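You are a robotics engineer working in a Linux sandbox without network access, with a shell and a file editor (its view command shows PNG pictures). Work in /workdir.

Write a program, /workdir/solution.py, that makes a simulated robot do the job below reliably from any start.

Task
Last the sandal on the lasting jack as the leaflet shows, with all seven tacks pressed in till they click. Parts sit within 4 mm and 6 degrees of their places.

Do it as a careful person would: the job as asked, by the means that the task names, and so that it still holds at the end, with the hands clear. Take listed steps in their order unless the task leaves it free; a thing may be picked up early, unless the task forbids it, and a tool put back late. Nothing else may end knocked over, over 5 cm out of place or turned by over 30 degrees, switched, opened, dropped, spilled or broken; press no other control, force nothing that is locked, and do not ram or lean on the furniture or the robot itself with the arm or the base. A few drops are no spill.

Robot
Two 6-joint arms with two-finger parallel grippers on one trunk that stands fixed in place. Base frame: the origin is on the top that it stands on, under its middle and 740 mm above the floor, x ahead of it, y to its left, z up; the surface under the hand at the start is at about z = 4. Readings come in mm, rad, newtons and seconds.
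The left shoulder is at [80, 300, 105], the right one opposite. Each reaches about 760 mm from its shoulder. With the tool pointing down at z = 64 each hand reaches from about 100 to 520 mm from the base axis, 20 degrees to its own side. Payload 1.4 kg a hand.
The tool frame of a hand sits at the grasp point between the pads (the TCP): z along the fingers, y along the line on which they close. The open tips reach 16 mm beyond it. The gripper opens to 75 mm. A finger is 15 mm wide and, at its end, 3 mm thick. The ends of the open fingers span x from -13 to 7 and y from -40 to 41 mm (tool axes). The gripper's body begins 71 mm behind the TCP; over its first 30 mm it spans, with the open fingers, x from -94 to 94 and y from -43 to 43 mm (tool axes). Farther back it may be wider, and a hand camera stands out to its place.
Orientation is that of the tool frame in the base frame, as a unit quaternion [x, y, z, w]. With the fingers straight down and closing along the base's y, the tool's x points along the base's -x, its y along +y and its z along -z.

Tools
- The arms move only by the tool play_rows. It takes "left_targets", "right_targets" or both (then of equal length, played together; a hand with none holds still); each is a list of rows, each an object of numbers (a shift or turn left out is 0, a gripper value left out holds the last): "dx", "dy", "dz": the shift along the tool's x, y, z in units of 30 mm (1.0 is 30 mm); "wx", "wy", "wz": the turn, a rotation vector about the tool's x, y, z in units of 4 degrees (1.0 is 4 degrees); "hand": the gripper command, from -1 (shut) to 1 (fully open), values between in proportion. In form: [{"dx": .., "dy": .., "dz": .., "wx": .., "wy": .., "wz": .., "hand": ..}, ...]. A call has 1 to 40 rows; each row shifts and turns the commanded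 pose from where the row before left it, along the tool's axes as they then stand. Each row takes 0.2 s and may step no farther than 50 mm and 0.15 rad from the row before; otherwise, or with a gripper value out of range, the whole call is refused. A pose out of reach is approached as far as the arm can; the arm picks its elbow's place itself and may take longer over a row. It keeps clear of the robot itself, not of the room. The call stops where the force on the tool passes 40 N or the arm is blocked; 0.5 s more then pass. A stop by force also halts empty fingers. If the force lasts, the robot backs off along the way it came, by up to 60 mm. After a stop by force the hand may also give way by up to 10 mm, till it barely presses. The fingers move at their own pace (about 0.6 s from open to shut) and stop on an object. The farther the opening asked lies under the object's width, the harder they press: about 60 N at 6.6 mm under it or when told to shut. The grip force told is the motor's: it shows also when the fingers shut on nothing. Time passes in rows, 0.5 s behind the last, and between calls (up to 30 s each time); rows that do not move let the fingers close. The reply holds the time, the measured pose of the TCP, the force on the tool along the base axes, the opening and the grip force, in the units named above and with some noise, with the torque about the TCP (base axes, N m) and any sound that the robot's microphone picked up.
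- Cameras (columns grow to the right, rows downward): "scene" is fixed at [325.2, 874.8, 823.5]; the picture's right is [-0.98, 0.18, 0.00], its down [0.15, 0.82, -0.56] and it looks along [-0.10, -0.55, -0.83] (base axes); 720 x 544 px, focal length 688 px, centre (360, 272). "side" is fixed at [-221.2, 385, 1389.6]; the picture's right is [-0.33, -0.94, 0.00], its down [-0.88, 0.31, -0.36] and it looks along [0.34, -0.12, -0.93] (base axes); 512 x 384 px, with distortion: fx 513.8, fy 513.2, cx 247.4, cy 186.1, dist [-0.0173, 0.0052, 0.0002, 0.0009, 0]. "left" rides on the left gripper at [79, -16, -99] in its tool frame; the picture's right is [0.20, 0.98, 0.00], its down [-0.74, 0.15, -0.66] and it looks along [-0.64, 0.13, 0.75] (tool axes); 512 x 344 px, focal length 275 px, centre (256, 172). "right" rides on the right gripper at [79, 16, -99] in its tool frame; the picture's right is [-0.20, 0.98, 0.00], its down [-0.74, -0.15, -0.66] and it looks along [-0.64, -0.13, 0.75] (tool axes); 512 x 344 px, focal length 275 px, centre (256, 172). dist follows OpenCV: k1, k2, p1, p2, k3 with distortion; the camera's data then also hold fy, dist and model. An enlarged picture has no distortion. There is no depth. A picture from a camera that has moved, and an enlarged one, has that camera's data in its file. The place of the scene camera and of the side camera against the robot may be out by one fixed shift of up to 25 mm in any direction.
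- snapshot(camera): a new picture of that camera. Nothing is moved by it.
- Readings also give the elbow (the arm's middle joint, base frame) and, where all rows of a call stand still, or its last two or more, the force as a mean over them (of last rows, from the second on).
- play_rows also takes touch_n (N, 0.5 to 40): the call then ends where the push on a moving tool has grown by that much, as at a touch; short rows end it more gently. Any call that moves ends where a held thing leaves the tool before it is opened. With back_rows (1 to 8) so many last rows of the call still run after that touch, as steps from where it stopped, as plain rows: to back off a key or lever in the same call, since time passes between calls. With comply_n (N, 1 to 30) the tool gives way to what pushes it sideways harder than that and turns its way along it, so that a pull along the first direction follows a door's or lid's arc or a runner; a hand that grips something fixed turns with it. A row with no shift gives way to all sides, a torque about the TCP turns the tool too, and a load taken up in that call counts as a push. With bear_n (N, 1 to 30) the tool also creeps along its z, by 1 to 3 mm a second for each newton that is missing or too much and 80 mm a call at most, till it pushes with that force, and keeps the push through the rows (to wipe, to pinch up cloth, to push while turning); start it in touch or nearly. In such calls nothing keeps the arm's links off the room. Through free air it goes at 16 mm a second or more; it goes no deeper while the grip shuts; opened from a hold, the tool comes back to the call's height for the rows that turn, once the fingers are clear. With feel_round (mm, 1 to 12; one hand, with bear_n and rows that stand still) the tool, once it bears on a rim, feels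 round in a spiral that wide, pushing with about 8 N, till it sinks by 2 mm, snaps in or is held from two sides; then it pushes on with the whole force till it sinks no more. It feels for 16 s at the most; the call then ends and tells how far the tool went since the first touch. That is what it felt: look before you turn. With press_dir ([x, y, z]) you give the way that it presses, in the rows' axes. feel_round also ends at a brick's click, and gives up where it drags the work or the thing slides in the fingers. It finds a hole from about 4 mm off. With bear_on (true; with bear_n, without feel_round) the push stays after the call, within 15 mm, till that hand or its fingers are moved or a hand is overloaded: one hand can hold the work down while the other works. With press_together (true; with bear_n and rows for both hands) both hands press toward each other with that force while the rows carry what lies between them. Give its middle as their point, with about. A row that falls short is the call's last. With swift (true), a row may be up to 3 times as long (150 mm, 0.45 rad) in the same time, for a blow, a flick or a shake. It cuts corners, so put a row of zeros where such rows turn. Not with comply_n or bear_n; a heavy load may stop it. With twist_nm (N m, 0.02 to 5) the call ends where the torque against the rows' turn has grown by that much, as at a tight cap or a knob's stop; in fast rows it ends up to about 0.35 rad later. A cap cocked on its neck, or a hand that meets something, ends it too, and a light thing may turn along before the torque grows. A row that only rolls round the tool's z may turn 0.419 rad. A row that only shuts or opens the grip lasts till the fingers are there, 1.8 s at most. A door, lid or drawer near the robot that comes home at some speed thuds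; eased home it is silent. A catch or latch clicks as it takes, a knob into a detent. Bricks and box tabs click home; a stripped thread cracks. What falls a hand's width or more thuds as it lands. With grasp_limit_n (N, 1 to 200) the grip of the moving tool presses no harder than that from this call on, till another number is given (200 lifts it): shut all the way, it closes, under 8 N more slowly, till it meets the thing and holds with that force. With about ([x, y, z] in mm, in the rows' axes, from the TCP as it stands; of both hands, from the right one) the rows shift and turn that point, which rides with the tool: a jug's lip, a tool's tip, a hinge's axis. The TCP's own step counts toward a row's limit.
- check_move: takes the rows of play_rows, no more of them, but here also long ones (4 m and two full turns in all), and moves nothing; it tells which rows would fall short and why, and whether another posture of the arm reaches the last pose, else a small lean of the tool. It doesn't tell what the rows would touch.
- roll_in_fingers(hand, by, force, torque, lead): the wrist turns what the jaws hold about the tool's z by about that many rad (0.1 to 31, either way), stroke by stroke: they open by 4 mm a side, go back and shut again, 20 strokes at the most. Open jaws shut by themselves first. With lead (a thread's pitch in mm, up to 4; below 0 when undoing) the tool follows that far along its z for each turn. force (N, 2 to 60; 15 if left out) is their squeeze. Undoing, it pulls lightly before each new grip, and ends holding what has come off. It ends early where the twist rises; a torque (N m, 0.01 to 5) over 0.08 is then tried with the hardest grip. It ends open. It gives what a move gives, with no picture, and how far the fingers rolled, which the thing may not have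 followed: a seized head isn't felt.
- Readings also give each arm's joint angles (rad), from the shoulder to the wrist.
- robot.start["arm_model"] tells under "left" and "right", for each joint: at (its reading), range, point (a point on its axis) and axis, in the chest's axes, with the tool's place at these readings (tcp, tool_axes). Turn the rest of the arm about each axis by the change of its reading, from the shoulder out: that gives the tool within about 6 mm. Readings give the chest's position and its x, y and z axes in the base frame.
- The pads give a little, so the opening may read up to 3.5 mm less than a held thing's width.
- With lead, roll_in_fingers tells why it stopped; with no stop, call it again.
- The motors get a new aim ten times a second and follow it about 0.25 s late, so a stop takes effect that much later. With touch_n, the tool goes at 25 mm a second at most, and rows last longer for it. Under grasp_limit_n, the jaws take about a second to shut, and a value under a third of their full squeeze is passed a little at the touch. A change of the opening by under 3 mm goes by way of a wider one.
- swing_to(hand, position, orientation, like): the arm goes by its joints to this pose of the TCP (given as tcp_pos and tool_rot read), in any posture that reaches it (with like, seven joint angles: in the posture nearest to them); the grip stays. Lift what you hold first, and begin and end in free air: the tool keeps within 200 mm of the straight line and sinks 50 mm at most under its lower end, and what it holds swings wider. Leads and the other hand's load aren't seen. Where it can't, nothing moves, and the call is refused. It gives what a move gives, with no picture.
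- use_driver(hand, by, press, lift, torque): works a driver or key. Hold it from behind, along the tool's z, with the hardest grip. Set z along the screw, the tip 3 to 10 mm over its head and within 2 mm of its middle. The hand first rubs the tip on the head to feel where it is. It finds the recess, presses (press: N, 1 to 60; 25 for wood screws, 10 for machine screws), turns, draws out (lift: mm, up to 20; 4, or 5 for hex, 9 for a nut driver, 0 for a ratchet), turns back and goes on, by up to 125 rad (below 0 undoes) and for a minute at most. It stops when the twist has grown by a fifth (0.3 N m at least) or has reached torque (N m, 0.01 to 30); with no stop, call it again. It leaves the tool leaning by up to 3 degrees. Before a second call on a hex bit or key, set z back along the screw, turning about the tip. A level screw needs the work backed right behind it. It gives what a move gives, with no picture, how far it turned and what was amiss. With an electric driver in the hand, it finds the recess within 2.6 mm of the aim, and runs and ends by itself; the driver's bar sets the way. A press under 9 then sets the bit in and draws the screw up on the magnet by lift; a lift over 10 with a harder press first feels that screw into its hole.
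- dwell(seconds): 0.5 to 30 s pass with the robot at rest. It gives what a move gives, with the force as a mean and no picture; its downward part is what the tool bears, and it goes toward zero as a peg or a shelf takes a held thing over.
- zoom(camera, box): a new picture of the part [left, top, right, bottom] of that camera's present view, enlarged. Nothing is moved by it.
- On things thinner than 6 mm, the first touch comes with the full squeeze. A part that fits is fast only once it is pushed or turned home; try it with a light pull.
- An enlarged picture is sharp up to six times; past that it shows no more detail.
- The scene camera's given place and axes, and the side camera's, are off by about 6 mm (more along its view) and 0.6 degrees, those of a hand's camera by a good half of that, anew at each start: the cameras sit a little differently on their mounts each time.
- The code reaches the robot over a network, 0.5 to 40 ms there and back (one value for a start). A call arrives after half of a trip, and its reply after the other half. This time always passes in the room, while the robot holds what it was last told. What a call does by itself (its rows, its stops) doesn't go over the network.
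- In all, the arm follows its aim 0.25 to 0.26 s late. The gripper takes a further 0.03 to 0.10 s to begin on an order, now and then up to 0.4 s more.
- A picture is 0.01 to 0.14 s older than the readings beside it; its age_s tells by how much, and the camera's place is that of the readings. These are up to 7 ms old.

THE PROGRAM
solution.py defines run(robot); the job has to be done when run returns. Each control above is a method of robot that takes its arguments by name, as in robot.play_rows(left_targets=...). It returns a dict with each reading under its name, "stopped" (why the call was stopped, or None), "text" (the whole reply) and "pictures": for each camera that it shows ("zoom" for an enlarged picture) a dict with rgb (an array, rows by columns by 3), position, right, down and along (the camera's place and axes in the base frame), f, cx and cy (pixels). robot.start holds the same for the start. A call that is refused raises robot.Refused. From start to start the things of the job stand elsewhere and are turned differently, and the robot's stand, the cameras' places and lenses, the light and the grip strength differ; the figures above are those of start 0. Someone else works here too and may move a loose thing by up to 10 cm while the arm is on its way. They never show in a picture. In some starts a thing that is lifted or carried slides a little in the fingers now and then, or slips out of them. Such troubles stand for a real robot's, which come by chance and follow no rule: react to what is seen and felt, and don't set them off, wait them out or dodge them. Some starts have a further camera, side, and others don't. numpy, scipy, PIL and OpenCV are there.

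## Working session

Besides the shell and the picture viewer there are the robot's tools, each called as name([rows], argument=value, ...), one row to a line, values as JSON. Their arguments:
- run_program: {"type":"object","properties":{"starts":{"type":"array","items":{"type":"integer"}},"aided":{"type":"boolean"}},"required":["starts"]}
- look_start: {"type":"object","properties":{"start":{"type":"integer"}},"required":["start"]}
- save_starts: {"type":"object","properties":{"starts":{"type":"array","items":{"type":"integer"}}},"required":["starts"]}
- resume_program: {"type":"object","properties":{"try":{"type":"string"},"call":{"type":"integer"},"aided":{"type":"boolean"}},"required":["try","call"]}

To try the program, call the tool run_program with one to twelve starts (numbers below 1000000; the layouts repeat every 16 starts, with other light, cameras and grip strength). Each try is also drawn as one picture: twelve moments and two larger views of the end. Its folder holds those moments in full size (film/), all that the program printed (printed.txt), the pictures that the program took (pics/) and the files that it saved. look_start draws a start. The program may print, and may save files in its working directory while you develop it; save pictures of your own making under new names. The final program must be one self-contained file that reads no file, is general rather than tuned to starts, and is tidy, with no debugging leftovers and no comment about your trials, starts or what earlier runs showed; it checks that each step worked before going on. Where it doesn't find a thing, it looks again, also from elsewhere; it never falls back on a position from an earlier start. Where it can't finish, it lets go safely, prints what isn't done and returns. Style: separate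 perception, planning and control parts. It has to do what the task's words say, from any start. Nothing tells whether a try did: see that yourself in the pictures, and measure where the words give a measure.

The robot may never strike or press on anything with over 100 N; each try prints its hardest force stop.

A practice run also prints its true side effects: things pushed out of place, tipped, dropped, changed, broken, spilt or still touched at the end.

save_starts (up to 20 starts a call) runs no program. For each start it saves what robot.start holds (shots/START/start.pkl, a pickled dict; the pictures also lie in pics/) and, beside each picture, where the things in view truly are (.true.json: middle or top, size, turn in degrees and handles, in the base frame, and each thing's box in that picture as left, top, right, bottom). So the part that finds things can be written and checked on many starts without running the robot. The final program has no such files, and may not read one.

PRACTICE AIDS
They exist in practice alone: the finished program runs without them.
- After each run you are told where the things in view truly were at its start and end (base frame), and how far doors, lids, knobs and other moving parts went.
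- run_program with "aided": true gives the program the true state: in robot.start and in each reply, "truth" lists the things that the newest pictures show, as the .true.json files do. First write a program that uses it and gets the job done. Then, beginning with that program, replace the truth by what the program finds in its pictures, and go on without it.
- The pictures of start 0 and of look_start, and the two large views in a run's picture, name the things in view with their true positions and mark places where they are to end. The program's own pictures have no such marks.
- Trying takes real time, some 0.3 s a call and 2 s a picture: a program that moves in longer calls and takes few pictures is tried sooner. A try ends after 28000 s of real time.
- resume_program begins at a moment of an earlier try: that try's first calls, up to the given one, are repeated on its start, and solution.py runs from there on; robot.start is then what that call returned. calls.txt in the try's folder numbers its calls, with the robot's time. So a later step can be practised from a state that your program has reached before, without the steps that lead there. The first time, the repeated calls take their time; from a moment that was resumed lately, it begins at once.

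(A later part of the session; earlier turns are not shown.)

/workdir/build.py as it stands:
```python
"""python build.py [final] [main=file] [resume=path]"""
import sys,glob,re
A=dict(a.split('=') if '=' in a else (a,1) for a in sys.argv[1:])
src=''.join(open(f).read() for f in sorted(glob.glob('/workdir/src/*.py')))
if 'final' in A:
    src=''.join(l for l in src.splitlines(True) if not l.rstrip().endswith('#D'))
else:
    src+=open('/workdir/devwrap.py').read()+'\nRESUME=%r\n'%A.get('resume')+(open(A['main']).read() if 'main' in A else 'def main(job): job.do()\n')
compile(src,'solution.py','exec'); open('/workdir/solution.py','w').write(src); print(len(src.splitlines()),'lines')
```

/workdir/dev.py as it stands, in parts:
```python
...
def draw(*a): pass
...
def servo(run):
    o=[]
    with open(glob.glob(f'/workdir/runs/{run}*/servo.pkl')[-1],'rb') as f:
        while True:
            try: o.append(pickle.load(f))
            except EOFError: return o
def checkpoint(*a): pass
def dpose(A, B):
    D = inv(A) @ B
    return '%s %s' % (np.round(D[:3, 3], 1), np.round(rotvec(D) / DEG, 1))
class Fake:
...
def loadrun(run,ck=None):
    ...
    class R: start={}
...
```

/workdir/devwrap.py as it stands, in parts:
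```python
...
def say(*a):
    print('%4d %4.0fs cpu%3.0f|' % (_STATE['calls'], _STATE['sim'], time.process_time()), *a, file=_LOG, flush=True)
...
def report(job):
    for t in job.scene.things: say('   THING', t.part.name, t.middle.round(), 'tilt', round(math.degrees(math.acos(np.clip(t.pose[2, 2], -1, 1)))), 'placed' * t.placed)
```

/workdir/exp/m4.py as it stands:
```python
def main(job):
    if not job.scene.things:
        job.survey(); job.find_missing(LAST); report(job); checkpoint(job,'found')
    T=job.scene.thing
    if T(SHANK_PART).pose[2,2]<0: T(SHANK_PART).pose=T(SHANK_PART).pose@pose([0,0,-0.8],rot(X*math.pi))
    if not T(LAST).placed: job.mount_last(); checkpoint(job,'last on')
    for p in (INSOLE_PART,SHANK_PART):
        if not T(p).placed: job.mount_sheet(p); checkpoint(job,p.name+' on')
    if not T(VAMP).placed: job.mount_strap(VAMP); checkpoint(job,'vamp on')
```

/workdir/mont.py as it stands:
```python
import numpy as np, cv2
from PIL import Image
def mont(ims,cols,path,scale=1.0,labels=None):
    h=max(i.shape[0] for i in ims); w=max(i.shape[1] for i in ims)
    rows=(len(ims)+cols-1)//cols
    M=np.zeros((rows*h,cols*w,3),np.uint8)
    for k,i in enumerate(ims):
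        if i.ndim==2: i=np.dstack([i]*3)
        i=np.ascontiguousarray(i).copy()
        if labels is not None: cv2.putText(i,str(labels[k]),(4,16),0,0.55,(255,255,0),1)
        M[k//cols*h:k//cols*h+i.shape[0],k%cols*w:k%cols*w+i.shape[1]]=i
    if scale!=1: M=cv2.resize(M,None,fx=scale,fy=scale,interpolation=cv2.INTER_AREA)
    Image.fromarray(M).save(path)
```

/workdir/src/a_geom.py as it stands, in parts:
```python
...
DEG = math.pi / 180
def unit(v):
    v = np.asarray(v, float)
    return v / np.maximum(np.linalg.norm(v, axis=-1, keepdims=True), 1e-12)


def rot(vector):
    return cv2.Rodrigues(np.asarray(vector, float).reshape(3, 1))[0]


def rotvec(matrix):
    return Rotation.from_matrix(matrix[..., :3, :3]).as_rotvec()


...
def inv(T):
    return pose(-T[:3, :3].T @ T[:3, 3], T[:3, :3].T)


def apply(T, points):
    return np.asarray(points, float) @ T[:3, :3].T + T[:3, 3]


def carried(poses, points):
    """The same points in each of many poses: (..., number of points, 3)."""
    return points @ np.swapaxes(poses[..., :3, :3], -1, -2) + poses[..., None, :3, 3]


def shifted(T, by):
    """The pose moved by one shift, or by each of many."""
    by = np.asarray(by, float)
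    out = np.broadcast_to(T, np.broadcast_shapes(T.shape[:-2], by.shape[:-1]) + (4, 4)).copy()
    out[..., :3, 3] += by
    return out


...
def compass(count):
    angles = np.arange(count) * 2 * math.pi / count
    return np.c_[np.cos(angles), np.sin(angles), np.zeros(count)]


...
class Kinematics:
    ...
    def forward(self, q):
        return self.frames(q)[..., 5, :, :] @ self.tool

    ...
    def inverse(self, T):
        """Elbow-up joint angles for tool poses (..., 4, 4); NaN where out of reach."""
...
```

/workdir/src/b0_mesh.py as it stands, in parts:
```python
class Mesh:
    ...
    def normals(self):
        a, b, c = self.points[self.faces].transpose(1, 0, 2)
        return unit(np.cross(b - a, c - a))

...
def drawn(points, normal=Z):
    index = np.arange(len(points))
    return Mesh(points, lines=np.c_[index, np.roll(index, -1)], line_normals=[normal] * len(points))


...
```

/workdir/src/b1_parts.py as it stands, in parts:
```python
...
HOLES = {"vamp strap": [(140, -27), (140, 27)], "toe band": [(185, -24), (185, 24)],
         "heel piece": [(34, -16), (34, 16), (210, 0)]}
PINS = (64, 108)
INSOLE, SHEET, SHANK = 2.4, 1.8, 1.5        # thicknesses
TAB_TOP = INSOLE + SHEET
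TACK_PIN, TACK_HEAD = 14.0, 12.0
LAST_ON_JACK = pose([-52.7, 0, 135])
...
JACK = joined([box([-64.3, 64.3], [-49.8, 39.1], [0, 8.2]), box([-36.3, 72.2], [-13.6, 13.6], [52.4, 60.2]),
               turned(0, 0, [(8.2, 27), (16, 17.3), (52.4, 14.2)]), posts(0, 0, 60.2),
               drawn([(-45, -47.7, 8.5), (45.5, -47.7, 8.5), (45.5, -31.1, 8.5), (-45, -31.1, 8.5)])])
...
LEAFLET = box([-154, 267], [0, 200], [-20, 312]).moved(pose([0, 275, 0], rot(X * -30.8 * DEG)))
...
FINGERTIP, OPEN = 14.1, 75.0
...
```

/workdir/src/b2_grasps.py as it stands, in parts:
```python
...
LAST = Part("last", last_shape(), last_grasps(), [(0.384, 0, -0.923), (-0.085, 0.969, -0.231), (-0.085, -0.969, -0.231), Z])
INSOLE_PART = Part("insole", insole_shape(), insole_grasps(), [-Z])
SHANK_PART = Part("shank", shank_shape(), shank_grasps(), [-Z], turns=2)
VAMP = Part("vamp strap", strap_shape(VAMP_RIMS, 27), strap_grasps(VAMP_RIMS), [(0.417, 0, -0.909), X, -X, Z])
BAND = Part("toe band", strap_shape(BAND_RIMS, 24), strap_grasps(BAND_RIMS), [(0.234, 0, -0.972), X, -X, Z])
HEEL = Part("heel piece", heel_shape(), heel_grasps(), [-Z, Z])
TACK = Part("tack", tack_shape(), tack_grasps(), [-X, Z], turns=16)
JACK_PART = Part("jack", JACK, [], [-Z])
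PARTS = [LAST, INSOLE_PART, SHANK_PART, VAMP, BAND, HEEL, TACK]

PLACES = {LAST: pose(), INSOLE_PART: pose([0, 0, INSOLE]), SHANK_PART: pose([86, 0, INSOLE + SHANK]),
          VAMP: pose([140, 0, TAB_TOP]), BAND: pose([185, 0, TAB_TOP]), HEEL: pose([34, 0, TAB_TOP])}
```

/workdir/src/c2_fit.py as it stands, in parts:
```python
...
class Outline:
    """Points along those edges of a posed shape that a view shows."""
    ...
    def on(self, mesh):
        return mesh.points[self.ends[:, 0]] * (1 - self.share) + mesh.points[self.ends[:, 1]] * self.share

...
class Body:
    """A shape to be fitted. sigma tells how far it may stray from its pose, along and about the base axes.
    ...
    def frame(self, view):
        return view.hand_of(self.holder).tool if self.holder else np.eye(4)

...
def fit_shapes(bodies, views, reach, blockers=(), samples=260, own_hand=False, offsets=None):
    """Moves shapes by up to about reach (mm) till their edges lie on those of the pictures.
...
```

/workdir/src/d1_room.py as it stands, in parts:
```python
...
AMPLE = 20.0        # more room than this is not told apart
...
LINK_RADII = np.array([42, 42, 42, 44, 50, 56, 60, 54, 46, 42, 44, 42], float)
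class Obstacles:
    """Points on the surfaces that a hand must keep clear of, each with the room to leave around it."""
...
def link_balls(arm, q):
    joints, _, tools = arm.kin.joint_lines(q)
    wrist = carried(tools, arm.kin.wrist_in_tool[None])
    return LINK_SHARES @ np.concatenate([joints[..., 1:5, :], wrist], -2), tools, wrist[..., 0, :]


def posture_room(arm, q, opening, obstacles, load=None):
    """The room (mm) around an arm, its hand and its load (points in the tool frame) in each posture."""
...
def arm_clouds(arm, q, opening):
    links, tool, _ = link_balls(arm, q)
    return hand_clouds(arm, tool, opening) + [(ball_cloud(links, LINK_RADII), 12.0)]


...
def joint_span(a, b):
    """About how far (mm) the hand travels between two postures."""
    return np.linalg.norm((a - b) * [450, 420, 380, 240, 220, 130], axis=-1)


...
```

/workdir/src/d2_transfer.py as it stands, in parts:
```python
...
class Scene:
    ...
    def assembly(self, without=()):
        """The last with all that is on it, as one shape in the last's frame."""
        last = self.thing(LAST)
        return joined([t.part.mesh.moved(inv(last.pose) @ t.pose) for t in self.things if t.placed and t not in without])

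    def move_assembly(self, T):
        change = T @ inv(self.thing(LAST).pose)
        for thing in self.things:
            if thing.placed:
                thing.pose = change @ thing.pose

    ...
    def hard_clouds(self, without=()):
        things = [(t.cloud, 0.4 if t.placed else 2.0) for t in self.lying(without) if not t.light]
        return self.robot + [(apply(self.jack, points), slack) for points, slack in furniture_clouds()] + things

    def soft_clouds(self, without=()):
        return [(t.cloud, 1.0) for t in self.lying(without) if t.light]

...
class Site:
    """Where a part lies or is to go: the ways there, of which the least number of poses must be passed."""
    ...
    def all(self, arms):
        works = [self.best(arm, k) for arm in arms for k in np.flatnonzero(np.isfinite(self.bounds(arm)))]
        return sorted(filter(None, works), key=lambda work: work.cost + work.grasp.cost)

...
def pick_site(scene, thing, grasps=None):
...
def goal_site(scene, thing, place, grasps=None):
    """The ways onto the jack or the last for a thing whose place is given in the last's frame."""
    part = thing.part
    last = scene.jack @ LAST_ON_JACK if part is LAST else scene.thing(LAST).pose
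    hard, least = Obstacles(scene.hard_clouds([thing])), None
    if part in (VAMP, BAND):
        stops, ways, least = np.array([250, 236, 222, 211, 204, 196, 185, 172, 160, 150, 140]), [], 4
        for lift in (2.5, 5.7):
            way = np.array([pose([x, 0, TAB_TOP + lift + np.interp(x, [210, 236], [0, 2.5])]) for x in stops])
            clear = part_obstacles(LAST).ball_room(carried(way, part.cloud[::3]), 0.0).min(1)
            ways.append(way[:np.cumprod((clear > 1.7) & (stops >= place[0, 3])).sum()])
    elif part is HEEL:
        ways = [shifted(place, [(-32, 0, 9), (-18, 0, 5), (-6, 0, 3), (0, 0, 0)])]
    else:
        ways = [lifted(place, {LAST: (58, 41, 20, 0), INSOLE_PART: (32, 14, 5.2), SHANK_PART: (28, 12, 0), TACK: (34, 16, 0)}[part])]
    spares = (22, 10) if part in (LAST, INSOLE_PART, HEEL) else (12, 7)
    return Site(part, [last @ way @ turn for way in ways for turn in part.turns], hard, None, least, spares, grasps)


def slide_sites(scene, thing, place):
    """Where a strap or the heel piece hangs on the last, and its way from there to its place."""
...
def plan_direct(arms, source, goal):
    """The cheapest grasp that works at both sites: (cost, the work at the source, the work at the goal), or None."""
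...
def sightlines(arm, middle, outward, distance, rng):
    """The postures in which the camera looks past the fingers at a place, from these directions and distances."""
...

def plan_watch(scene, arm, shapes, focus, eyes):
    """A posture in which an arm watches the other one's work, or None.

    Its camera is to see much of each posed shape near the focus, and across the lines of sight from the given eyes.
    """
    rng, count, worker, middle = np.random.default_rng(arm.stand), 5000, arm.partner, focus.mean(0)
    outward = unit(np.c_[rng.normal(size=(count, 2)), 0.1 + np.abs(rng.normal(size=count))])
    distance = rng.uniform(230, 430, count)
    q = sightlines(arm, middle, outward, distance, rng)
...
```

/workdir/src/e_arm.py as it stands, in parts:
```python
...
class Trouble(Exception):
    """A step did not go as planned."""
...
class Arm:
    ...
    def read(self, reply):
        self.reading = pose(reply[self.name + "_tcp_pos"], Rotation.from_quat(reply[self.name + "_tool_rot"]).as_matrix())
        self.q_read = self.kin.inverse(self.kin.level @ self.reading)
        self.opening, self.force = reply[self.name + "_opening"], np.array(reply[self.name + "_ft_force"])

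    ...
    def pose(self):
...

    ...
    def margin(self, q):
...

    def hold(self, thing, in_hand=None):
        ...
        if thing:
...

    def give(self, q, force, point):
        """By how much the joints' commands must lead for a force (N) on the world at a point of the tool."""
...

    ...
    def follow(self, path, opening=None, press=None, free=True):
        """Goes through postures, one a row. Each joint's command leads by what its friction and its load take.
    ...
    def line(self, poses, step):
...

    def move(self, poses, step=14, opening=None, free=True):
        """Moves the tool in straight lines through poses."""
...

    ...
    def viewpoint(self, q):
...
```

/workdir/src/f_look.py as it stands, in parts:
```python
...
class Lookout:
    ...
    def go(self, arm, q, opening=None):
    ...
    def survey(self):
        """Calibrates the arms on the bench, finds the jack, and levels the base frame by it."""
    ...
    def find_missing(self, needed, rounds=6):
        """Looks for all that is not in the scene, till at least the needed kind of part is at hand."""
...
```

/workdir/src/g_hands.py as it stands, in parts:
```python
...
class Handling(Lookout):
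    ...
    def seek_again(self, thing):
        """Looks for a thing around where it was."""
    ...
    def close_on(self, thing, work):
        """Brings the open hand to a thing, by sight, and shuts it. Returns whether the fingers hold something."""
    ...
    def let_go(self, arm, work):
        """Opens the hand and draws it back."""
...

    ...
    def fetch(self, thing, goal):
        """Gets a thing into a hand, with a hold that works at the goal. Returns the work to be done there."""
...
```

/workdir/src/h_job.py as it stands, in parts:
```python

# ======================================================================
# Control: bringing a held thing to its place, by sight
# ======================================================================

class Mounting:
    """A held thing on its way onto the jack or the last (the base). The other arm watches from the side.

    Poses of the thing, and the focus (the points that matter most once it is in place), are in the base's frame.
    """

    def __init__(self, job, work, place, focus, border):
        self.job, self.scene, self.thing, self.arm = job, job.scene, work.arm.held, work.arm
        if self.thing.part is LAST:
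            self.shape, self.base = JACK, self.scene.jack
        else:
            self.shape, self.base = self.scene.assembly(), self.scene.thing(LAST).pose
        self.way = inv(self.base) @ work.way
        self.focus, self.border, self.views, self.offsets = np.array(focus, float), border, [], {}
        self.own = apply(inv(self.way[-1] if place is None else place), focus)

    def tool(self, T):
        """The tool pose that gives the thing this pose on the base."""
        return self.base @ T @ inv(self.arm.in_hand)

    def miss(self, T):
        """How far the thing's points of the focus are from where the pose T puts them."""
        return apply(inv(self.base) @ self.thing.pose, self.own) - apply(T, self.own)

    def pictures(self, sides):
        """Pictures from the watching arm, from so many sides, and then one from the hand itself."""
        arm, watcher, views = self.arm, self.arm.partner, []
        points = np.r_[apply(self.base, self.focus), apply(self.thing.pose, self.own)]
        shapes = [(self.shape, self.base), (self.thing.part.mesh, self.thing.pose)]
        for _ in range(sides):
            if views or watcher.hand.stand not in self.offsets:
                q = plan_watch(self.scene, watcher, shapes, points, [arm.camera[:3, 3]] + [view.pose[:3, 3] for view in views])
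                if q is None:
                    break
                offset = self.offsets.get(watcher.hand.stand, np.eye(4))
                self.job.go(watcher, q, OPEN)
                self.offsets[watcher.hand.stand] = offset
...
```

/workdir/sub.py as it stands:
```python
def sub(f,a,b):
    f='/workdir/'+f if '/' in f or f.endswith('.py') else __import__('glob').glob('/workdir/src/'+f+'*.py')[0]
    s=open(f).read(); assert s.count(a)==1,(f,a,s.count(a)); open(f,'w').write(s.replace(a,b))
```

View /tmp/a.png

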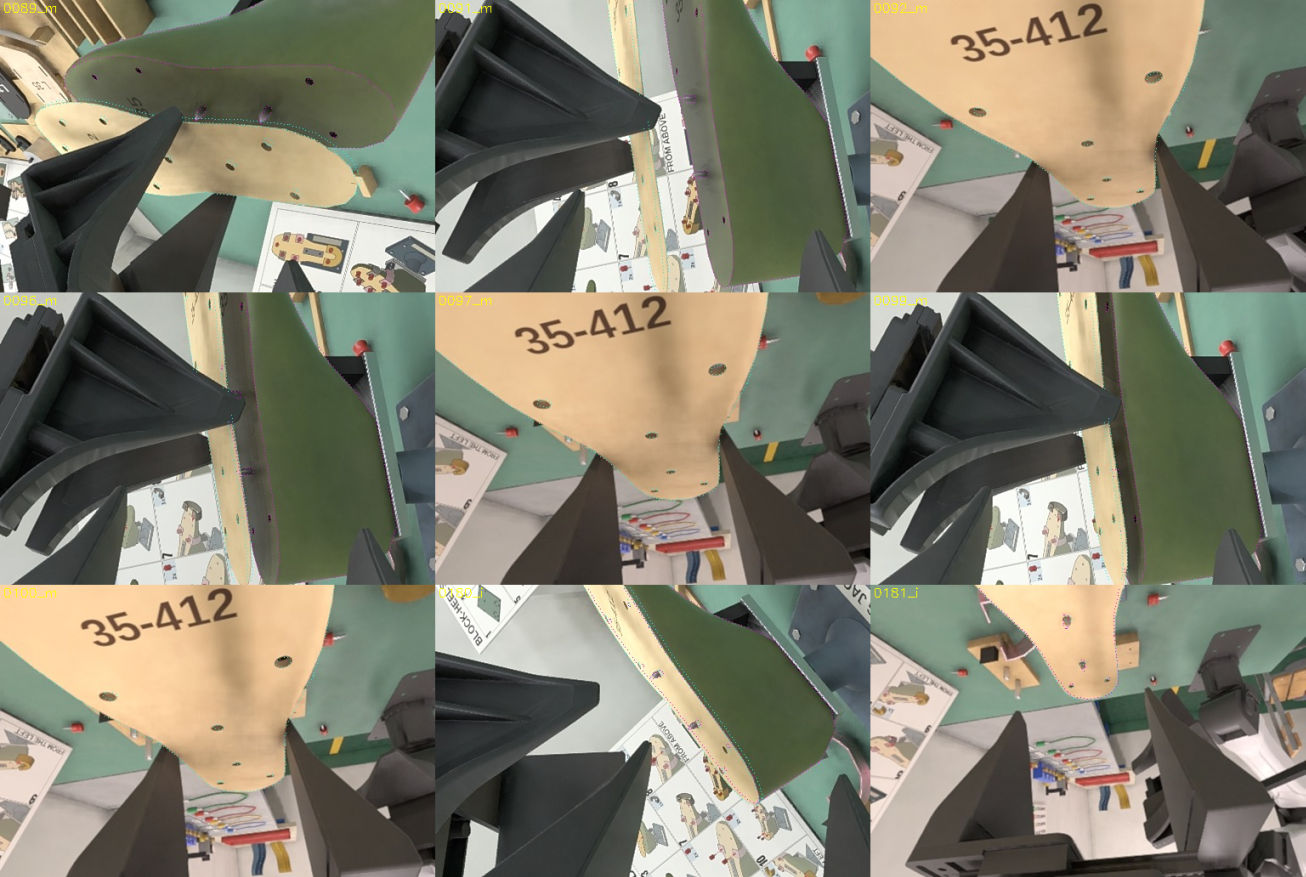

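```bash
cd /workdir; python - <<'E'
from sub import sub
s=open('src/d2_transfer.py').read()
a=s.index('def plan_watch(')
s=s[:a]+'''def watch_posts(scene, arm, middle, postures, load):
    """Postures, each with a cost, from which an arm can watch a place while the other one works in these postures."""
    rng, count, worker = np.random.default_rng(arm.stand), 6000, arm.partner
    outward = unit(np.c_[rng.normal(size=(count, 2)), 0.1 + np.abs(rng.normal(size=count))])
    distance = rng.uniform(230, 430, count)
    q = sightlines(arm, middle, outward, distance, rng)
    cost = joint_span(q, arm.q) / 900 + distance / 400
    good = np.flatnonzero(arm.margin(q) > 0.12)
    rays = middle + outward[good, None] * distance[good, None, None] * np.linspace(0.1, 1, 16)[:, None]
    apart = np.linalg.norm(rays[:, :, None] - link_balls(worker, postures[0])[0], axis=3) - LINK_RADII
    good = good[apart.min((1, 2), initial=AMPLE) > 15]
    busy = [(points, slack + 20) for posture in postures for points, slack in arm_clouds(worker, posture, worker.opening)]
    busy += [(carried(worker.kin.forward(postures), load).reshape(-1, 3), 25.0)]
    obstacles, chosen = Obstacles(scene.hard_clouds() + scene.soft_clouds() + busy), []
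    for k in good[np.argsort(cost[good])]:
        if len(chosen) < 20 and (outward[chosen] @ outward[k] < 0.965).all() and posture_room(arm, q[k][None], OPEN, obstacles)[0] > 14:
            chosen.append(k)
    return [(q[k], cost[k]) for k in chosen]


def insight(view, shapes, focus, blockers):
    """How much a view tells of where two posed shapes lie against each other near the focus (3 by 3, 1 / mm^2)."""
    scatter = 0.2 ** 2 * np.eye(2)
    for mesh, T in shapes:
        outline = Outline(mesh, T, view, shapes + blockers, 1.5)
        away = cKDTree(focus).query(apply(T, outline.points))[0]
        weights = 1.5 * outline.depth / view.f / (1 + (away / 25) ** 2) * 250 / np.maximum(outline.depth, 150)
        scatter += np.linalg.inv((outline.normals.T * weights) @ outline.normals + 1e-3 * np.eye(2))
    sight = unit(focus.mean(0) - view.pose[:3, 3])
    across = view.pose[:3, :2] - np.outer(sight, sight @ view.pose[:3, :2])
    return across @ np.linalg.inv(scatter) @ across.T


def plan_watch(scene, arm, base, focus, tools, along):
    """One or two postures from which an arm measures what the other one holds against a posed shape.

    The holder goes through these tool poses, and is watched from the last posture at the second of them.
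    Errors along one direction matter less.
    """
    worker, mesh = arm.partner, arm.partner.held.part.mesh
    postures = worker.kin.inverse(tools)
    posts = watch_posts(scene, arm, focus.mean(0), postures, apply(worker.in_hand, worker.held.part.sketch))
    posts += [(arm.q, -0.5)] * (not arm.parked)

    def told(view, k):
        hand = worker.hand._replace(tool=tools[k])
        view.hand, view.beside = (hand, None) if view.hand.name == worker.name else (view.hand, hand)
        return insight(view, [base, (mesh, tools[k] @ worker.in_hand)], focus, [(LEAFLET, scene.jack)])

    def error(information):
        return math.sqrt(np.trace((np.eye(3) - 0.75 * np.outer(along, along)) @ np.linalg.inv(information)))

    own = [told(worker.viewpoint(postures[k]), k) for k in (0, 1)]
    seen = [[told(arm.viewpoint(q), k) for k in (0, 1)] for q, _ in posts]

    def cost(order):
        first, then = own[0] + sum(seen[k][0] for k in order), own[1] + seen[order[-1]][1]
        return error(first + then + np.eye(3) / 16) + 0.3 * error(then + np.eye(3)) + sum(0.03 * (1 + posts[k][1]) for k in order)

    orders = [order for count in (1, 2) for order in itertools.permutations(range(len(posts)), count)]
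    best = min(orders, key=cost, default=())
    say("  watch", len(posts), round(cost(best), 2), [(base[1][:3, :3].T @ unit(arm.viewpoint(posts[k][0]).pose[:3, 3] - focus.mean(0))).round(1).tolist() for k in best], "own", round(error(own[1] + np.eye(3)), 2))  #D
    return [posts[k][0] for k in best]
'''
open('src/d2_transfer.py','w').write(s)
s=open('src/h_job.py').read()
s='''

# ======================================================================
# Control: bringing a held thing to its place, by sight
# ======================================================================

class Mounting:
    """A held thing on its way onto the jack or the last (the base). The other arm watches from the side.

    Poses of the thing, and the focus (the points that matter most once it is in place), are in the base's frame.
    """

    def __init__(self, job, work, place, focus, border):
        self.job, self.scene, self.work, self.thing, self.arm = job, job.scene, work, work.arm.held, work.arm
        self.shape, self.base = self.scene.base_for(self.thing)
        self.way = inv(self.base) @ work.way
        self.focus, self.border, self.views, self.offsets = np.array(focus, float), border, [], {}
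        self.own = apply(inv(self.way[-1] if place is None else place), focus)
        self.along = X if self.thing.part in SLIDING else Z

    def tool(self, T):
        """The tool pose that gives the thing this pose on the base."""
        return self.base @ T @ inv(self.arm.in_hand)

    def miss(self, T):
        """How far the thing's points of the focus are from where the pose T puts them."""
        return apply(inv(self.base) @ self.thing.pose, self.own) - apply(T, self.own)

    def look(self, arm):
        return arm.look(np.r_[apply(self.base, self.focus), apply(self.thing.pose, self.own)], self.border)

    def measure_afresh(self, reach, goal):
        """Measures from the sides that tell most, for a thing that is next lined up at the goal.

        These pictures are kept till the thing touches something, since one side alone tells little of depth.
        """
        watcher, views = self.arm.partner, []
        tools = np.array([self.arm.pose, self.tool(goal), self.tool(self.way[-1])])
        focus = apply(self.base @ goal, self.own)
        for q in plan_watch(self.scene, watcher, (self.shape, self.base), focus, tools, self.base[:3, :3] @ self.along):
            if joint_span(q, watcher.q) > 1:
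                offset = self.offsets.get(watcher.hand.stand, np.eye(4))
                self.job.go(watcher, q, OPEN)
                self.offsets[watcher.hand.stand] = offset
            views.append(self.look(watcher))
        self.views = views + [self.look(self.arm)]
        self.fit([self.views], reach)

    def measure(self, reach=3):
        fresh = [self.look(arm) for arm in (self.arm.partner, self.arm) if not arm.parked]
        self.fit([self.views + fresh, fresh], reach)

    def fit(self, choices, reach):
        """Updates the poses of the base and of the thing in the fingers; they may be off by about reach (mm)."""
        arm, name, found = self.arm, self.thing.part.name, []
        for views, reach in ((choices[0], reach), (choices[-1], reach + 6)):
            loose, offsets = 1 if self.views else reach / 9, dict(self.offsets)
            base = Body(self.shape, self.base, (1 if self.views else 0.2) * np.array([4, 4, 3, 0.012, 0.012, 0.03]))
            held = Body(self.thing.part.mesh, arm.in_hand, loose * np.array([4, 1.5, 4, 0.05, 0.15, 0.05]), arm.name)
            base, held = fit_shapes([base, held], views, reach, samples=450, offsets=offsets)
            say("  measured %d %.2f %.2f | %.2f %.2f" % (len(views), base.support, base.seen, held.support, held.seen), "base", (apply(inv(self.base) @ base.pose, self.focus) - self.focus).mean(0).round(1), (rotvec(inv(self.base) @ base.pose) / DEG).round(1), "held", (apply(held.pose, self.own) - apply(arm.in_hand, self.own)).mean(0).round(1), (rotvec(held.pose @ inv(arm.in_hand)) / DEG).round(1), base.slips.get(arm.partner.hand.stand))  #D
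            for view in choices[-1]:  #D
                draw("m", view, [(self.shape, base.drawn[view]), (self.thing.part.mesh, held.drawn[view])])  #D
            found.append((base.support + held.support - 0.1 * len(found), base, held, offsets))
            if min(base.support, held.support) > 0.6:
                break
        _, base, held, self.offsets = max(found, key=lambda fit: fit[0])
        if held.support < 0.45:
            raise Trouble(f"the {name} is not held as it should be")
        if base.support < 0.45:
            raise Trouble(f"the place for the {name} is not where it was")
        self.base = base.pose
        arm.hold(self.thing, held.pose)
        if self.thing.part is not LAST:
            self.scene.move_assembly(base.pose)

    def come_near(self):
        self.job.reach(self.arm, self.tool(self.way[0]))
        self.measure_afresh(8, self.way[1])

    def line_up(self, T, within=0.5):
        """Moves the thing freely to a pose, and corrects it by sight."""
        self.arm.move([self.tool(T)], 8)
        for _ in range(3):
            self.settle(T, within)
            if self.views:
                self.measure()
            else:
                self.measure_afresh(4, T)
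            miss = self.miss(T)
            say("  lined up", miss.round(1).tolist())  #D
            if np.linalg.norm(miss - 0.7 * np.outer(miss @ self.along, self.along), axis=1).max() < 1.6 * within:
                return
        self.settle(T, within)

    def settle(self, T, within):
        self.arm.settle(self.tool(T), apply(self.arm.in_hand, self.own.mean(0)), within, self.base[:3, :3] @ self.along)

    def go_on(self, poses, step=4):
        """Moves the thing on through poses, where it may touch. Returns how far it stays from the last one."""
        self.arm.move([self.tool(T) for T in poses], step, free=False)
        self.views = []
        say("  short", self.miss(poses[-1]).round(1).tolist(), (rotvec(inv(self.base @ poses[-1]) @ self.thing.pose) / DEG).round(1), self.arm.force)  #D
        return self.miss(poses[-1]).mean(0)

    def thread(self, above, depth, circles=(0.8, 1.4, 2.0)):
        """Lowers the thing from a pose by a depth at which holes and pins have met.

        Where it is held up, it feels round in circles; if that fails, it is lifted and tried again a little aside.
        """
        inside = shifted(above, -depth * Z)
        for aside in np.r_[[0 * Z, 0 * Z], 1.2 * compass(4)]:
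            self.line_up(shifted(above, aside))
            short = self.go_on([shifted(inside, aside)])
            for radius in circles:
                if short[2] > 1.7:
                    short = self.go_on(shifted(inside, aside + radius * compass(8)[np.r_[0:8, 0]]), 1.0)
            self.measure()
            miss = self.miss(inside)
            say("  threaded", miss.round(1).tolist())  #D
            if miss[:, 2].max() < 2.2 and np.linalg.norm(miss[:, :2], axis=1).max() < 3:
                return
        raise Trouble(f"the {self.thing.part.name} does not go on")

    def release(self, rest):
        """Lets go of the thing, which is to settle in the pose rest. Returns the pose in which it is then seen."""
        guesses = [rest, inv(self.base) @ self.thing.pose]
        self.job.let_go(self.arm, self.work)
        self.thing.pose, self.border = self.base @ rest, self.border + 10
        views = [self.look(arm) for arm in (self.arm.partner, self.arm) if not arm.parked]
        return self.job.inspect(self.thing, views, guesses, self.offsets)


# ======================================================================
# The job
# ======================================================================

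def laid_flat(T, z):
    return pose([T[0, 3], T[1, 3], z], rot(Z * math.atan2(T[1, 0], T[0, 0])))


class Job(Handling):
    def inspect(self, thing, views, guesses, offsets):
        """Measures a thing on the jack or the last, together with what it is on. Returns its pose there."""
        part, (shape, base), found = thing.part, self.scene.base_for(thing), []
        for reach, guess in itertools.product((3.5, 9), guesses):
            bodies = [Body(shape, base, (1.5, 1.5, 1, 0.01, 0.01, 0.02)),
                      Body(part.mesh, base @ guess, reach * np.array([0.8, 0.8, 0.8, 0.012, 0.012, 0.012]))]
            under, fit = fit_shapes(bodies, views, reach, samples=450, offsets=dict(offsets))
            say("  inspected %.2f %.2f | %.2f %.2f" % (under.support, under.seen, fit.support, fit.seen), dpose(under.pose, fit.pose))  #D
            found.append((under.support + fit.support - 0.03 * len(found), under, fit))
            if min(under.support, fit.support) > 0.72:
                break
        _, under, fit = max(found, key=lambda fit: fit[0])
        for view in views:  #D
            draw("i", view, [(shape, under.drawn[view]), (part.mesh, fit.drawn[view])])  #D
        if fit.support < 0.45:
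            self.seek_again(thing)
            raise Trouble(f"the {part.name} has not stayed where it was put")
        if part is not LAST:
            self.scene.move_assembly(under.pose)
        thing.pose = fit.pose
        return inv(under.pose) @ fit.pose

    def mount_last(self):
        last = self.scene.thing(LAST)
        work = self.fetch(last, goal_site(self.scene, last, pose()))
        checkpoint(self, "last held")  #D
        mounting = Mounting(self, work, None, [(-19.5, 0, 61), (19.5, 0, 61)], 75)
        mounting.come_near()
        mounting.thread(mounting.way[1], 10, ())
        for z in (17, 6, 0):
            mounting.go_on([shifted(LAST_ON_JACK, z * Z)])
        mounting.release(LAST_ON_JACK)
        last.placed = True

    def mount_sheet(self, part):
        thing = self.scene.thing(part)
        work = self.fetch(thing, goal_site(self.scene, thing, PLACES[part]))
        checkpoint(self, part.name + " held")  #D
        mounting = Mounting(self, work, None, [(x, 0, 8) for x in PINS], 60 if part is INSOLE_PART else 35)
        mounting.come_near()
        mounting.thread(mounting.way[1], 8)
        mounting.release(laid_flat(mounting.way[-1], PLACES[part][2, 3]))
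        thing.pose, thing.placed = self.scene.thing(LAST).pose @ PLACES[part], True

    def hang(self, thing):
        """Slides a strap or the heel piece onto the last, as far as the hold allows."""
        place = PLACES[thing.part]
        work = self.fetch(thing, goal_site(self.scene, thing, place))
        checkpoint(self, thing.part.name + " held")  #D
        mounting = Mounting(self, work, place, [(x, y, TAB_TOP) for x, y in HOLES[thing.part.name][:2]], 45)
        say("  way", mounting.way[:, :3, 3].round(1).tolist())  #D
        mounting.come_near()
        mounting.line_up(mounting.way[1], 0.7)
        mounting.go_on(mounting.way[2:], 6)
        mounting.measure()
        return mounting.release(laid_flat(inv(mounting.base) @ thing.pose, TAB_TOP))

    def slide_home(self, thing):
        """Takes a strap or the heel piece where it hangs on the last, and slides it to its place."""
        place = PLACES[thing.part]
        plan = plan_direct(self.arms, *slide_sites(self.scene, thing, place))
        if plan is None:
            raise Trouble(f"no hand can slide the {thing.part.name} home")
        _, take, work = plan
        if not self.close_on(thing, take):
            self.let_go(take.arm, take)
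            raise Trouble(f"the {thing.part.name} is not held as it should be")
        mounting = Mounting(self, work, place, [(x, y, TAB_TOP) for x, y in HOLES[thing.part.name][:2]], 45)
        mounting.measure_afresh(5, place)
        for T in mounting.way[:-1]:
            mounting.go_on([shifted(T, 1.3 * Z)], 6)
        mounting.along = Z
        mounting.line_up(shifted(place, 1.0 * Z))
        return mounting.release(laid_flat(inv(mounting.base) @ thing.pose, TAB_TOP))

    def mount_strap(self, part):
        thing = self.scene.thing(part)
        self.hang(thing)
        checkpoint(self, part.name + " hung")  #D
        seen = self.slide_home(thing)
        thing.pose, thing.placed = self.scene.thing(LAST).pose @ laid_flat(seen, TAB_TOP), True
'''
open('src/h_job.py','w').write(s)
sub('d2','''    def move_assembly(''','''    def base_for(self, thing):
        """The shape that a thing is put on, and its pose."""
        return (JACK, self.jack) if thing.part is LAST else (self.assembly([thing]), self.thing(LAST).pose)

    def move_assembly(''')
sub('d2','''INSOLE_PART: (32, 14, 5.2), SHANK_PART: (28, 12, 0), TACK: (34, 16, 0)}''','''INSOLE_PART: (36, 13, 5.2), SHANK_PART: (28, 10, 0), TACK: (34, 16.5, 0)}''')
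sub('b2','''PARTS = [LAST, INSOLE_PART, SHANK_PART, VAMP, BAND, HEEL, TACK]
''','''PARTS, SLIDING = [LAST, INSOLE_PART, SHANK_PART, VAMP, BAND, HEEL, TACK], (VAMP, BAND, HEEL)
''')
E
python build.py main=exp/m4.py resume=/workdir/runs/026_start2/ck/0086.pkl
```

```text
2794 lines
```

resume_program(try="026_start2", call=86)

```text
start 2: the program ran to its end; ended at 320 s after 114 calls; force stops 0; side effects: none; picture: runs/027_start2/film.png
truly, at the start (base frame, mm): flat-soled last middle [423.0, 127.0, 56.0], turned -90.0 degrees; punched insole middle [413.0, -143.0, 15.0], turned -90.0 degrees; short shank middle [499.0, -163.0, 1.0], turned -156.0 degrees; pink vamp strap middle [367.0, 88.0, 17.0], turned 22.0 degrees; glitter toe band middle [125.0, -108.0, 16.0], turned 66.0 degrees; gold heel piece middle [145.0, 32.0, 14.0], turned -105.0 degrees; lasting tack middle [346.0, -87.0, 6.0], turned 18.0 degrees; lasting tack middle [210.0, -99.0, 6.0], turned 26.0 degrees; lasting tack middle [181.0, 302.0, 6.0], turned -167.0 degrees; lasting tack middle [510.0, 169.0, 6.0], turned -107.0 degrees; lasting tack middle [518.0, -29.0, 6.0], turned 117.0 degrees; lasting tack middle [189.0, 106.0, 6.0], turned 90.0 degrees; lasting tack middle [332.0, 315.0, 6.0], turned -172.0 degrees; jewel stud middle [438.0, -394.0, 22.0], turned 0.0 degrees; bent shank middle [258.0, -372.0, 35.0], turned 0.0 degrees; tall silver strap middle [470.0, -462.0, 34.0], turned 0.0 degrees
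truly, at the end (base frame, mm): flat-soled last middle [278.0, -28.0, 103.0], turned -90.0 degrees; punched insole middle [278.0, -29.0, 137.0], turned -90.0 degrees; short shank middle [278.0, -2.0, 140.0], turned -90.0 degrees; pink vamp strap middle [279.0, -56.0, 114.0], turned -91.0 degrees; glitter toe band middle [125.0, -108.0, 16.0], turned 66.0 degrees; gold heel piece middle [145.0, 32.0, 14.0], turned -105.0 degrees; lasting tack middle [210.0, -99.0, 6.0], turned 26.0 degrees; lasting tack middle [181.0, 302.0, 6.0], turned -167.0 degrees; lasting tack middle [510.0, 169.0, 6.0], turned -107.0 degrees; lasting tack middle [518.0, -29.0, 6.0], turned 117.0 degrees; lasting tack middle [189.0, 106.0, 6.0], turned 90.0 degrees; lasting tack middle [332.0, 315.0, 6.0], turned -172.0 degrees; lasting leaflet middle [649.0, 14.0, 133.0], turned -90.0 degrees; bent shank middle [258.0, -372.0, 35.0], turned 0.0 degrees; jewel stud middle [438.0, -394.0, 22.0], turned 0.0 degrees; left footbed middle [311.0, -454.0, 33.0], turned 0.0 degrees
```

```bash
cd /workdir; X='settle\|found \|blind\|touch \|refit\|CHECKP' ./lg 027 70 | cut -c1-150
```

```text
/workdir/runs/027_start2
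 87 172s| watch 12 0.84 [[-0.5, -0.6, 0.6], [-0.5, 0.2, 0.8]] own 1.5
 92 178s| measured 3 0.86 0.98 | 0.76 1.34 base [-1.7 -0.6 -0.7] [0.1 -0.2 0.1] held [-0.2 0.2 0.1] [-0.4 -0 -0.1] [-0.6, 1.1, -0.1]
 97 182s| measured 5 0.86 1.27 | 0.79 2.00 base [-0.3 -0.5 0.1] [0.1 0.1 0] held [-0.1 0.1 0] [0.2 -0 -0.1] [-1.1, 0.7, -0.9]
 97 182s| lined up [[-0, 0.3, 0.5], [-0, 0.2, 0.3]]
 98 184s| short [[0.2, 0, 0.9], [0.2, 0.2, 0.8]] [0.4 0.2 0.2] [3.9 3.2 3]
 100 184s| measured 2 0.92 0.29 | 0.82 0.66 base [-0.3 -0.3 0] [0 0 0.1] held [-0.1 0 -0.1] [0 -0 0] [-1.8, 0.3, -1.8]
 100 184s| threaded [[0.5, 0.4, 1], [0.5, 0.4, 0.8]]
 105 187s| inspected 0.84 0.43 | 0.92 0.92 [0.2 -0.5 1] [-0.5 -0.5 0.7]
 105 187s| PICK shank right width 16 open 40 cost 0.08 [0.36 0.19 -0.91]
 114 203s| shut shank 15.1 21.2 for 16 [-1.5 0.5 -0.4] [0.2 -0.5 -0.8]
 116 205s| in hand shank 0.85 0.85 [1.9 -0.2 -1.5] [-0.4 -0.2 -0.1]
 117 209s| watch 15 0.47 [[-0.6, 0.2, 0.7]] own 0.95
 120 214s| measured 2 0.85 0.66 | 0.91 1.59 base [-1 0.6 -1] [-0.3 -0.5 0.7] held [0.2 0.1 0.4] [0.8 0.4 -0.7] [1.7, 1.6, 0.3]
 125 217s| measured 4 0.75 1.20 | 0.91 3.16 base [-0.3 0.2 -0.6] [-0 -0 0.4] held [-0.3 -0.2 0.5] [-0.5 -0.1 0.2] [1.6, 2.6, 0]
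 125 217s| lined up [[-0.6, -0.1, -1.2], [-0.6, 0.1, -1.3]]
 126 218s| short [[0.3, -0.6, 2.2], [0.3, -0.6, 2.2]] [0.1 -0.1 0.1] [0.6 0.5 0.2]
 127 221s| short [[-0.5, -0.6, 0.6], [-0.5, -0.5, 0.4]] [0.1 -0.3 0.1] [-0.3 -1.2 0.5]
 129 221s| measured 2 0.81 0.53 | 0.90 1.55 base [-0.1 0.1 -0.1] [-0.1 0 -0.1] held [-0.3 -0 0.3] [-0.1 -0.4 0.1] [1.5, 3.2, -0.4]
 129 221s| threaded [[0, -0.7, 0.7], [0, -0.6, 0.2]]
 134 225s| inspected 0.80 0.72 | 0.95 1.96 [86.4 -0.4 4.2] [-1.1 3.3 -179.6]
 134 225s| PICK vamp strap left width 1.8 open 25.8 cost 0.40 [0.04 -0.42 -0.91]
 142 240s| shut vamp strap 1.4 56.6 for 1.8 [0.6 0.3 -0.1] [-0.1 0.5 0]
 144 242s| in hand vamp strap 0.95 0.52 [-1.8 -1.3 -0.3] [0.1 -1 -1]
 144 242s| LAY vamp strap [483.35 -199.46 44]
 152 253s| PICK vamp strap right width 24 open 48 cost 0.00 [0.25 0.57 -0.78]
 159 268s| shut vamp strap 23.3 20.3 for 24 [1.3 -0.9 2.1] [0.2 0.1 0.3]
 161 270s| in hand vamp strap 0.9 0.79 [0.5 0.1 -0.7] [0.4 1.6 -0.2]
 161 270s| way [[250, 0, 12.4], [236, 0, 12.4], [222, 0, 11.1], [211, 0, 10]]
 162 274s| watch 9 0.45 [[-0.8, 0.1, 0.5]] own 1.03
 165 280s| measured 2 0.76 0.69 | 0.85 1.31 base [0.9 -0.3 -0.7] [1.1 0.5 0.3] held [-0.3 0.1 0.3] [0.3 0 -0.1] [0.7, -0.3, -2.1]
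 169 282s| measured 4 0.75 1.44 | 0.85 2.54 base [-0.4 0.5 0.2] [0.1 -0 -0.1] held [-0.1 -0.1 0.1] [-0.1 0.1 0.1] [1.4, -0.1, -1.9]
 169 282s| lined up [[0.2, -0.6, -0.2], [0.2, -0.6, -0.2]]
 170 285s| short [[5.1, -0.6, 2.5], [5.1, -0.6, 2.8]] [0.3 -1.1 -0] [-1.4 -2.6 0.4]
 172 285s| measured 2 0.75 0.76 | 0.87 1.15 base [-1.5 0.2 0.1] [-0.1 0.1 -0.1] held [0 -0.1 -0] [-0 0.1 0.2] [0.9, 0.6, -1.6]
 177 288s| inspected 0.71 0.83 | 0.89 1.38 [217.9 -0.7 5.7] [0.4 -1.8 0.4]
 177 288s| inspected 0.71 0.84 | 0.31 1.44 [219 -0.1 10.9] [-2.3 -1.4 -0]
 177 288s| inspected 0.71 0.83 | 0.88 1.38 [218 -0.7 5.8] [0.4 -1.8 0.4]
 177 288s| inspected 0.72 0.83 | 0.88 1.37 [217.9 -0.7 5.8] [0.4 -1.8 0.4]
 185 302s| shut vamp strap 23.4 21.7 for 24 [0.7 0.5 -0.6] [-0.5 -0.3 -0]
 185 302s| watch 13 0.44 [[-0.9, 0.3, 0.2]] own 1.02
 188 308s| measured 2 0.67 0.64 | 0.91 1.06 base [0.6 -0.9 0.2] [-0.6 -0.5 -0.8] held [1.3 -0.7 0.2] [1.3 0.1 -1.3] [0.8, 0.8, -0.1]
 189 309s| short [[0.2, -0.9, -0.3], [-0, -0.9, -0.3]] [0 -0.3 0.2] [-0.7 0 0.2]
 190 312s| short [[-1.3, -0.7, 0.3], [-1.5, -0.7, 0.5]] [0.1 -0.1 0.2] [-0.7 -1.4 -2]
 193 315s| watch 15 0.39 [[-0.9, 0.3, 0.2]] own 0.83
 195 315s| measured 2 0.62 0.85 | 0.88 0.99 base [-0.2 0.9 -0.2] [0.9 0 0.1] held [-0.5 -0.1 1.1] [-0.4 -0.3 -0] [0.5, 0.4, -1.1]
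 195 315s| lined up [[-0.3, -0.2, -0.2], [0, -0.2, -0.5]]
 200 320s| inspected 0.71 0.74 | 0.91 0.93 [139.7 0.6 4.5] [0.4 -0.8 -0.4]
 200 320s| inspected 0.70 0.75 | 0.92 0.93 [139.8 0.7 4.5] [0.3 -0.8 -0.3]
 200 320s| inspected 0.71 0.76 | 0.91 0.93 [139.8 0.6 4.5] [0.3 -0.8 -0.3]
 200 320s| inspected 0.70 0.75 | 0.91 0.93 [139.8 0.6 4.5] [0.3 -0.8 -0.3]
 200 320s| real 117.79601693153381
```

```bash
cd /workdir; ./ov 027 0168 0171 0172 0194 0195 0199; python - <<'E'
from dev import *
for s in servo('027'):
    if s['call']==170:
        job,V=loadrun('027_start2','0161'); R=job.arms[1]
        print(((s['after']-s['target'])*1e3).round(0), s['target'].round(2), R.kin.margin(s['commands']).round(2))
        print(job.robot.start['arm_model']['right'].keys() if 0 else '')
E
```

```text
['0168_m', '0171_m', '0172_m', '0194_m', '0195_m', '0199_i']
[-0. -6. -5. 20. 15. -6.] [ 0.9  -0.26  1.95  1.1   1.99  0.79] [0.45 0.45 0.45 0.45 0.45 0.45 0.45]
```

View /tmp/a.png

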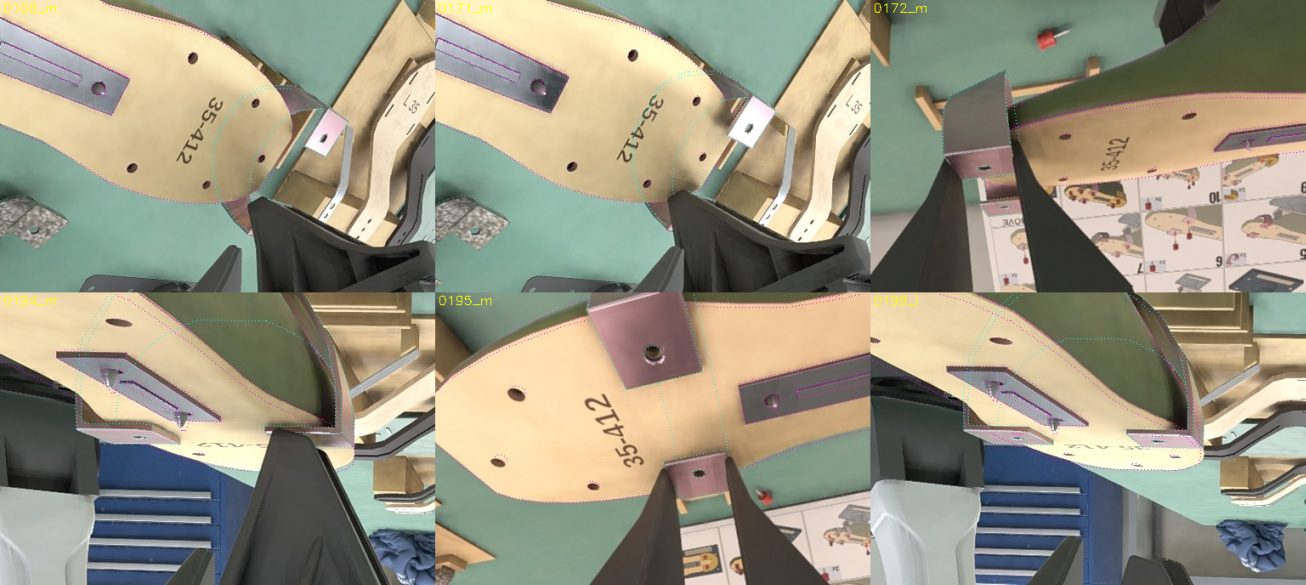

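```bash
cd /workdir; python - <<'E'
from sub import sub
sub('d2','''np.array([250, 236, 222, 211, 204, 196, 185, 172, 160, 150, 140]), [], 4
        for lift in (2.5, 5.7):''','''np.array([250, 236, 222, 211, 204, 196]), [], 4
        hard = Obstacles([(points, slack + 1.4) for points, slack in scene.hard_clouds([thing])])
        for lift in (3, 6, 8):''')
sub('d2','''np.cumprod((clear > 1.7) & (stops >= place[0, 3])).sum()])''','''max(np.cumprod(clear > 1.7).sum(), least)])''')
sub('d2','''[Site(part, [poses], hard, spares=(14, 8), grasps=grasps) for poses in (thing.pose[None], way)]''','''[Site(part, [poses], hard, None, least, (14, 8), grasps) for poses, least in ((thing.pose[None], 1), (way, 2))]''')
sub('e_','''    def relax(self):''','''    def press(self, T, point, force):
        """Pushes a point of the tool toward where the pose T puts it, and with a force (N) beyond."""
        path = self.line([T], 4)
        path = np.r_[path, path[-1:]]
        self.follow(path, press=np.outer(np.linspace(0.5, 1, len(path)), self.give(path[-1], force, point)), free=False)

    def relax(self):''')
sub('h_','''    def mount_strap(''','''    def fetch_tack(self, place):
        tacks = [t for t in self.scene.things if t.part is TACK and not t.placed]
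        goal = goal_site(self.scene, tacks[0], place)
        plans = [plan_direct(self.arms, pick_site(self.scene, tack), goal) for tack in tacks]
        say("  tack costs", [plan and round(plan[0], 1) for plan in plans])  #D
        return self.fetch(tacks[np.argmin([plan[0] if plan else np.inf for plan in plans])], goal)

    def drive_tack(self, hole):
        place = pose([*hole, TAB_TOP if hole[1] else INSOLE])
        work = self.fetch_tack(place)
        checkpoint(self, "tack held")  #D
        arm, tack = work.arm, work.arm.held
        mounting = Mounting(self, work, None, [apply(place, -TACK_PIN * Z)], 34)
        mounting.come_near()
        mounting.thread(mounting.way[1], 11.5)
        checkpoint(self, "tack threaded")  #D
        for force in (0, 5, 10, 15, 20, 25, 30):
            arm.press(mounting.tool(mounting.way[-1]), arm.in_hand[:3, 3], -force * Z)
            say("  pressed", force, mounting.miss(mounting.way[-1]).round(1), arm.force, arm.sounds)  #D
            if arm.sounds:
                break
        arm.sounds = []
        mounting.measure()
        say("  pressed", mounting.miss(mounting.way[-1]).round(1))  #D
        mounting.release(mounting.way[-1])
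        tack.pose, tack.placed = self.scene.thing(LAST).pose @ place, True

    def mount_strap(''')
E
cat > exp/m4.py <<'E'
def main(job):
    if not job.scene.things:
        job.survey(); job.find_missing(LAST); report(job); checkpoint(job,'found')
    T=job.scene.thing
    if not T(LAST).placed: job.mount_last(); checkpoint(job,'last on')
    for p in (INSOLE_PART,SHANK_PART):
        if not T(p).placed: job.mount_sheet(p); checkpoint(job,p.name+' on')
    n=0
    for p in SLIDING:
        if not T(p).placed: job.mount_strap(p); checkpoint(job,p.name+' on')
        for h in HOLES[p.name]:
            n+=1
            if sum(t.placed for t in job.scene.things if t.part is TACK)<n: job.drive_tack(h); checkpoint(job,'tack on')
            if n==STOP: return
STOP=2
E
python build.py main=exp/m4.py resume=/workdir/runs/027_start2/ck/0200.pkl
```

```text
2834 lines
```

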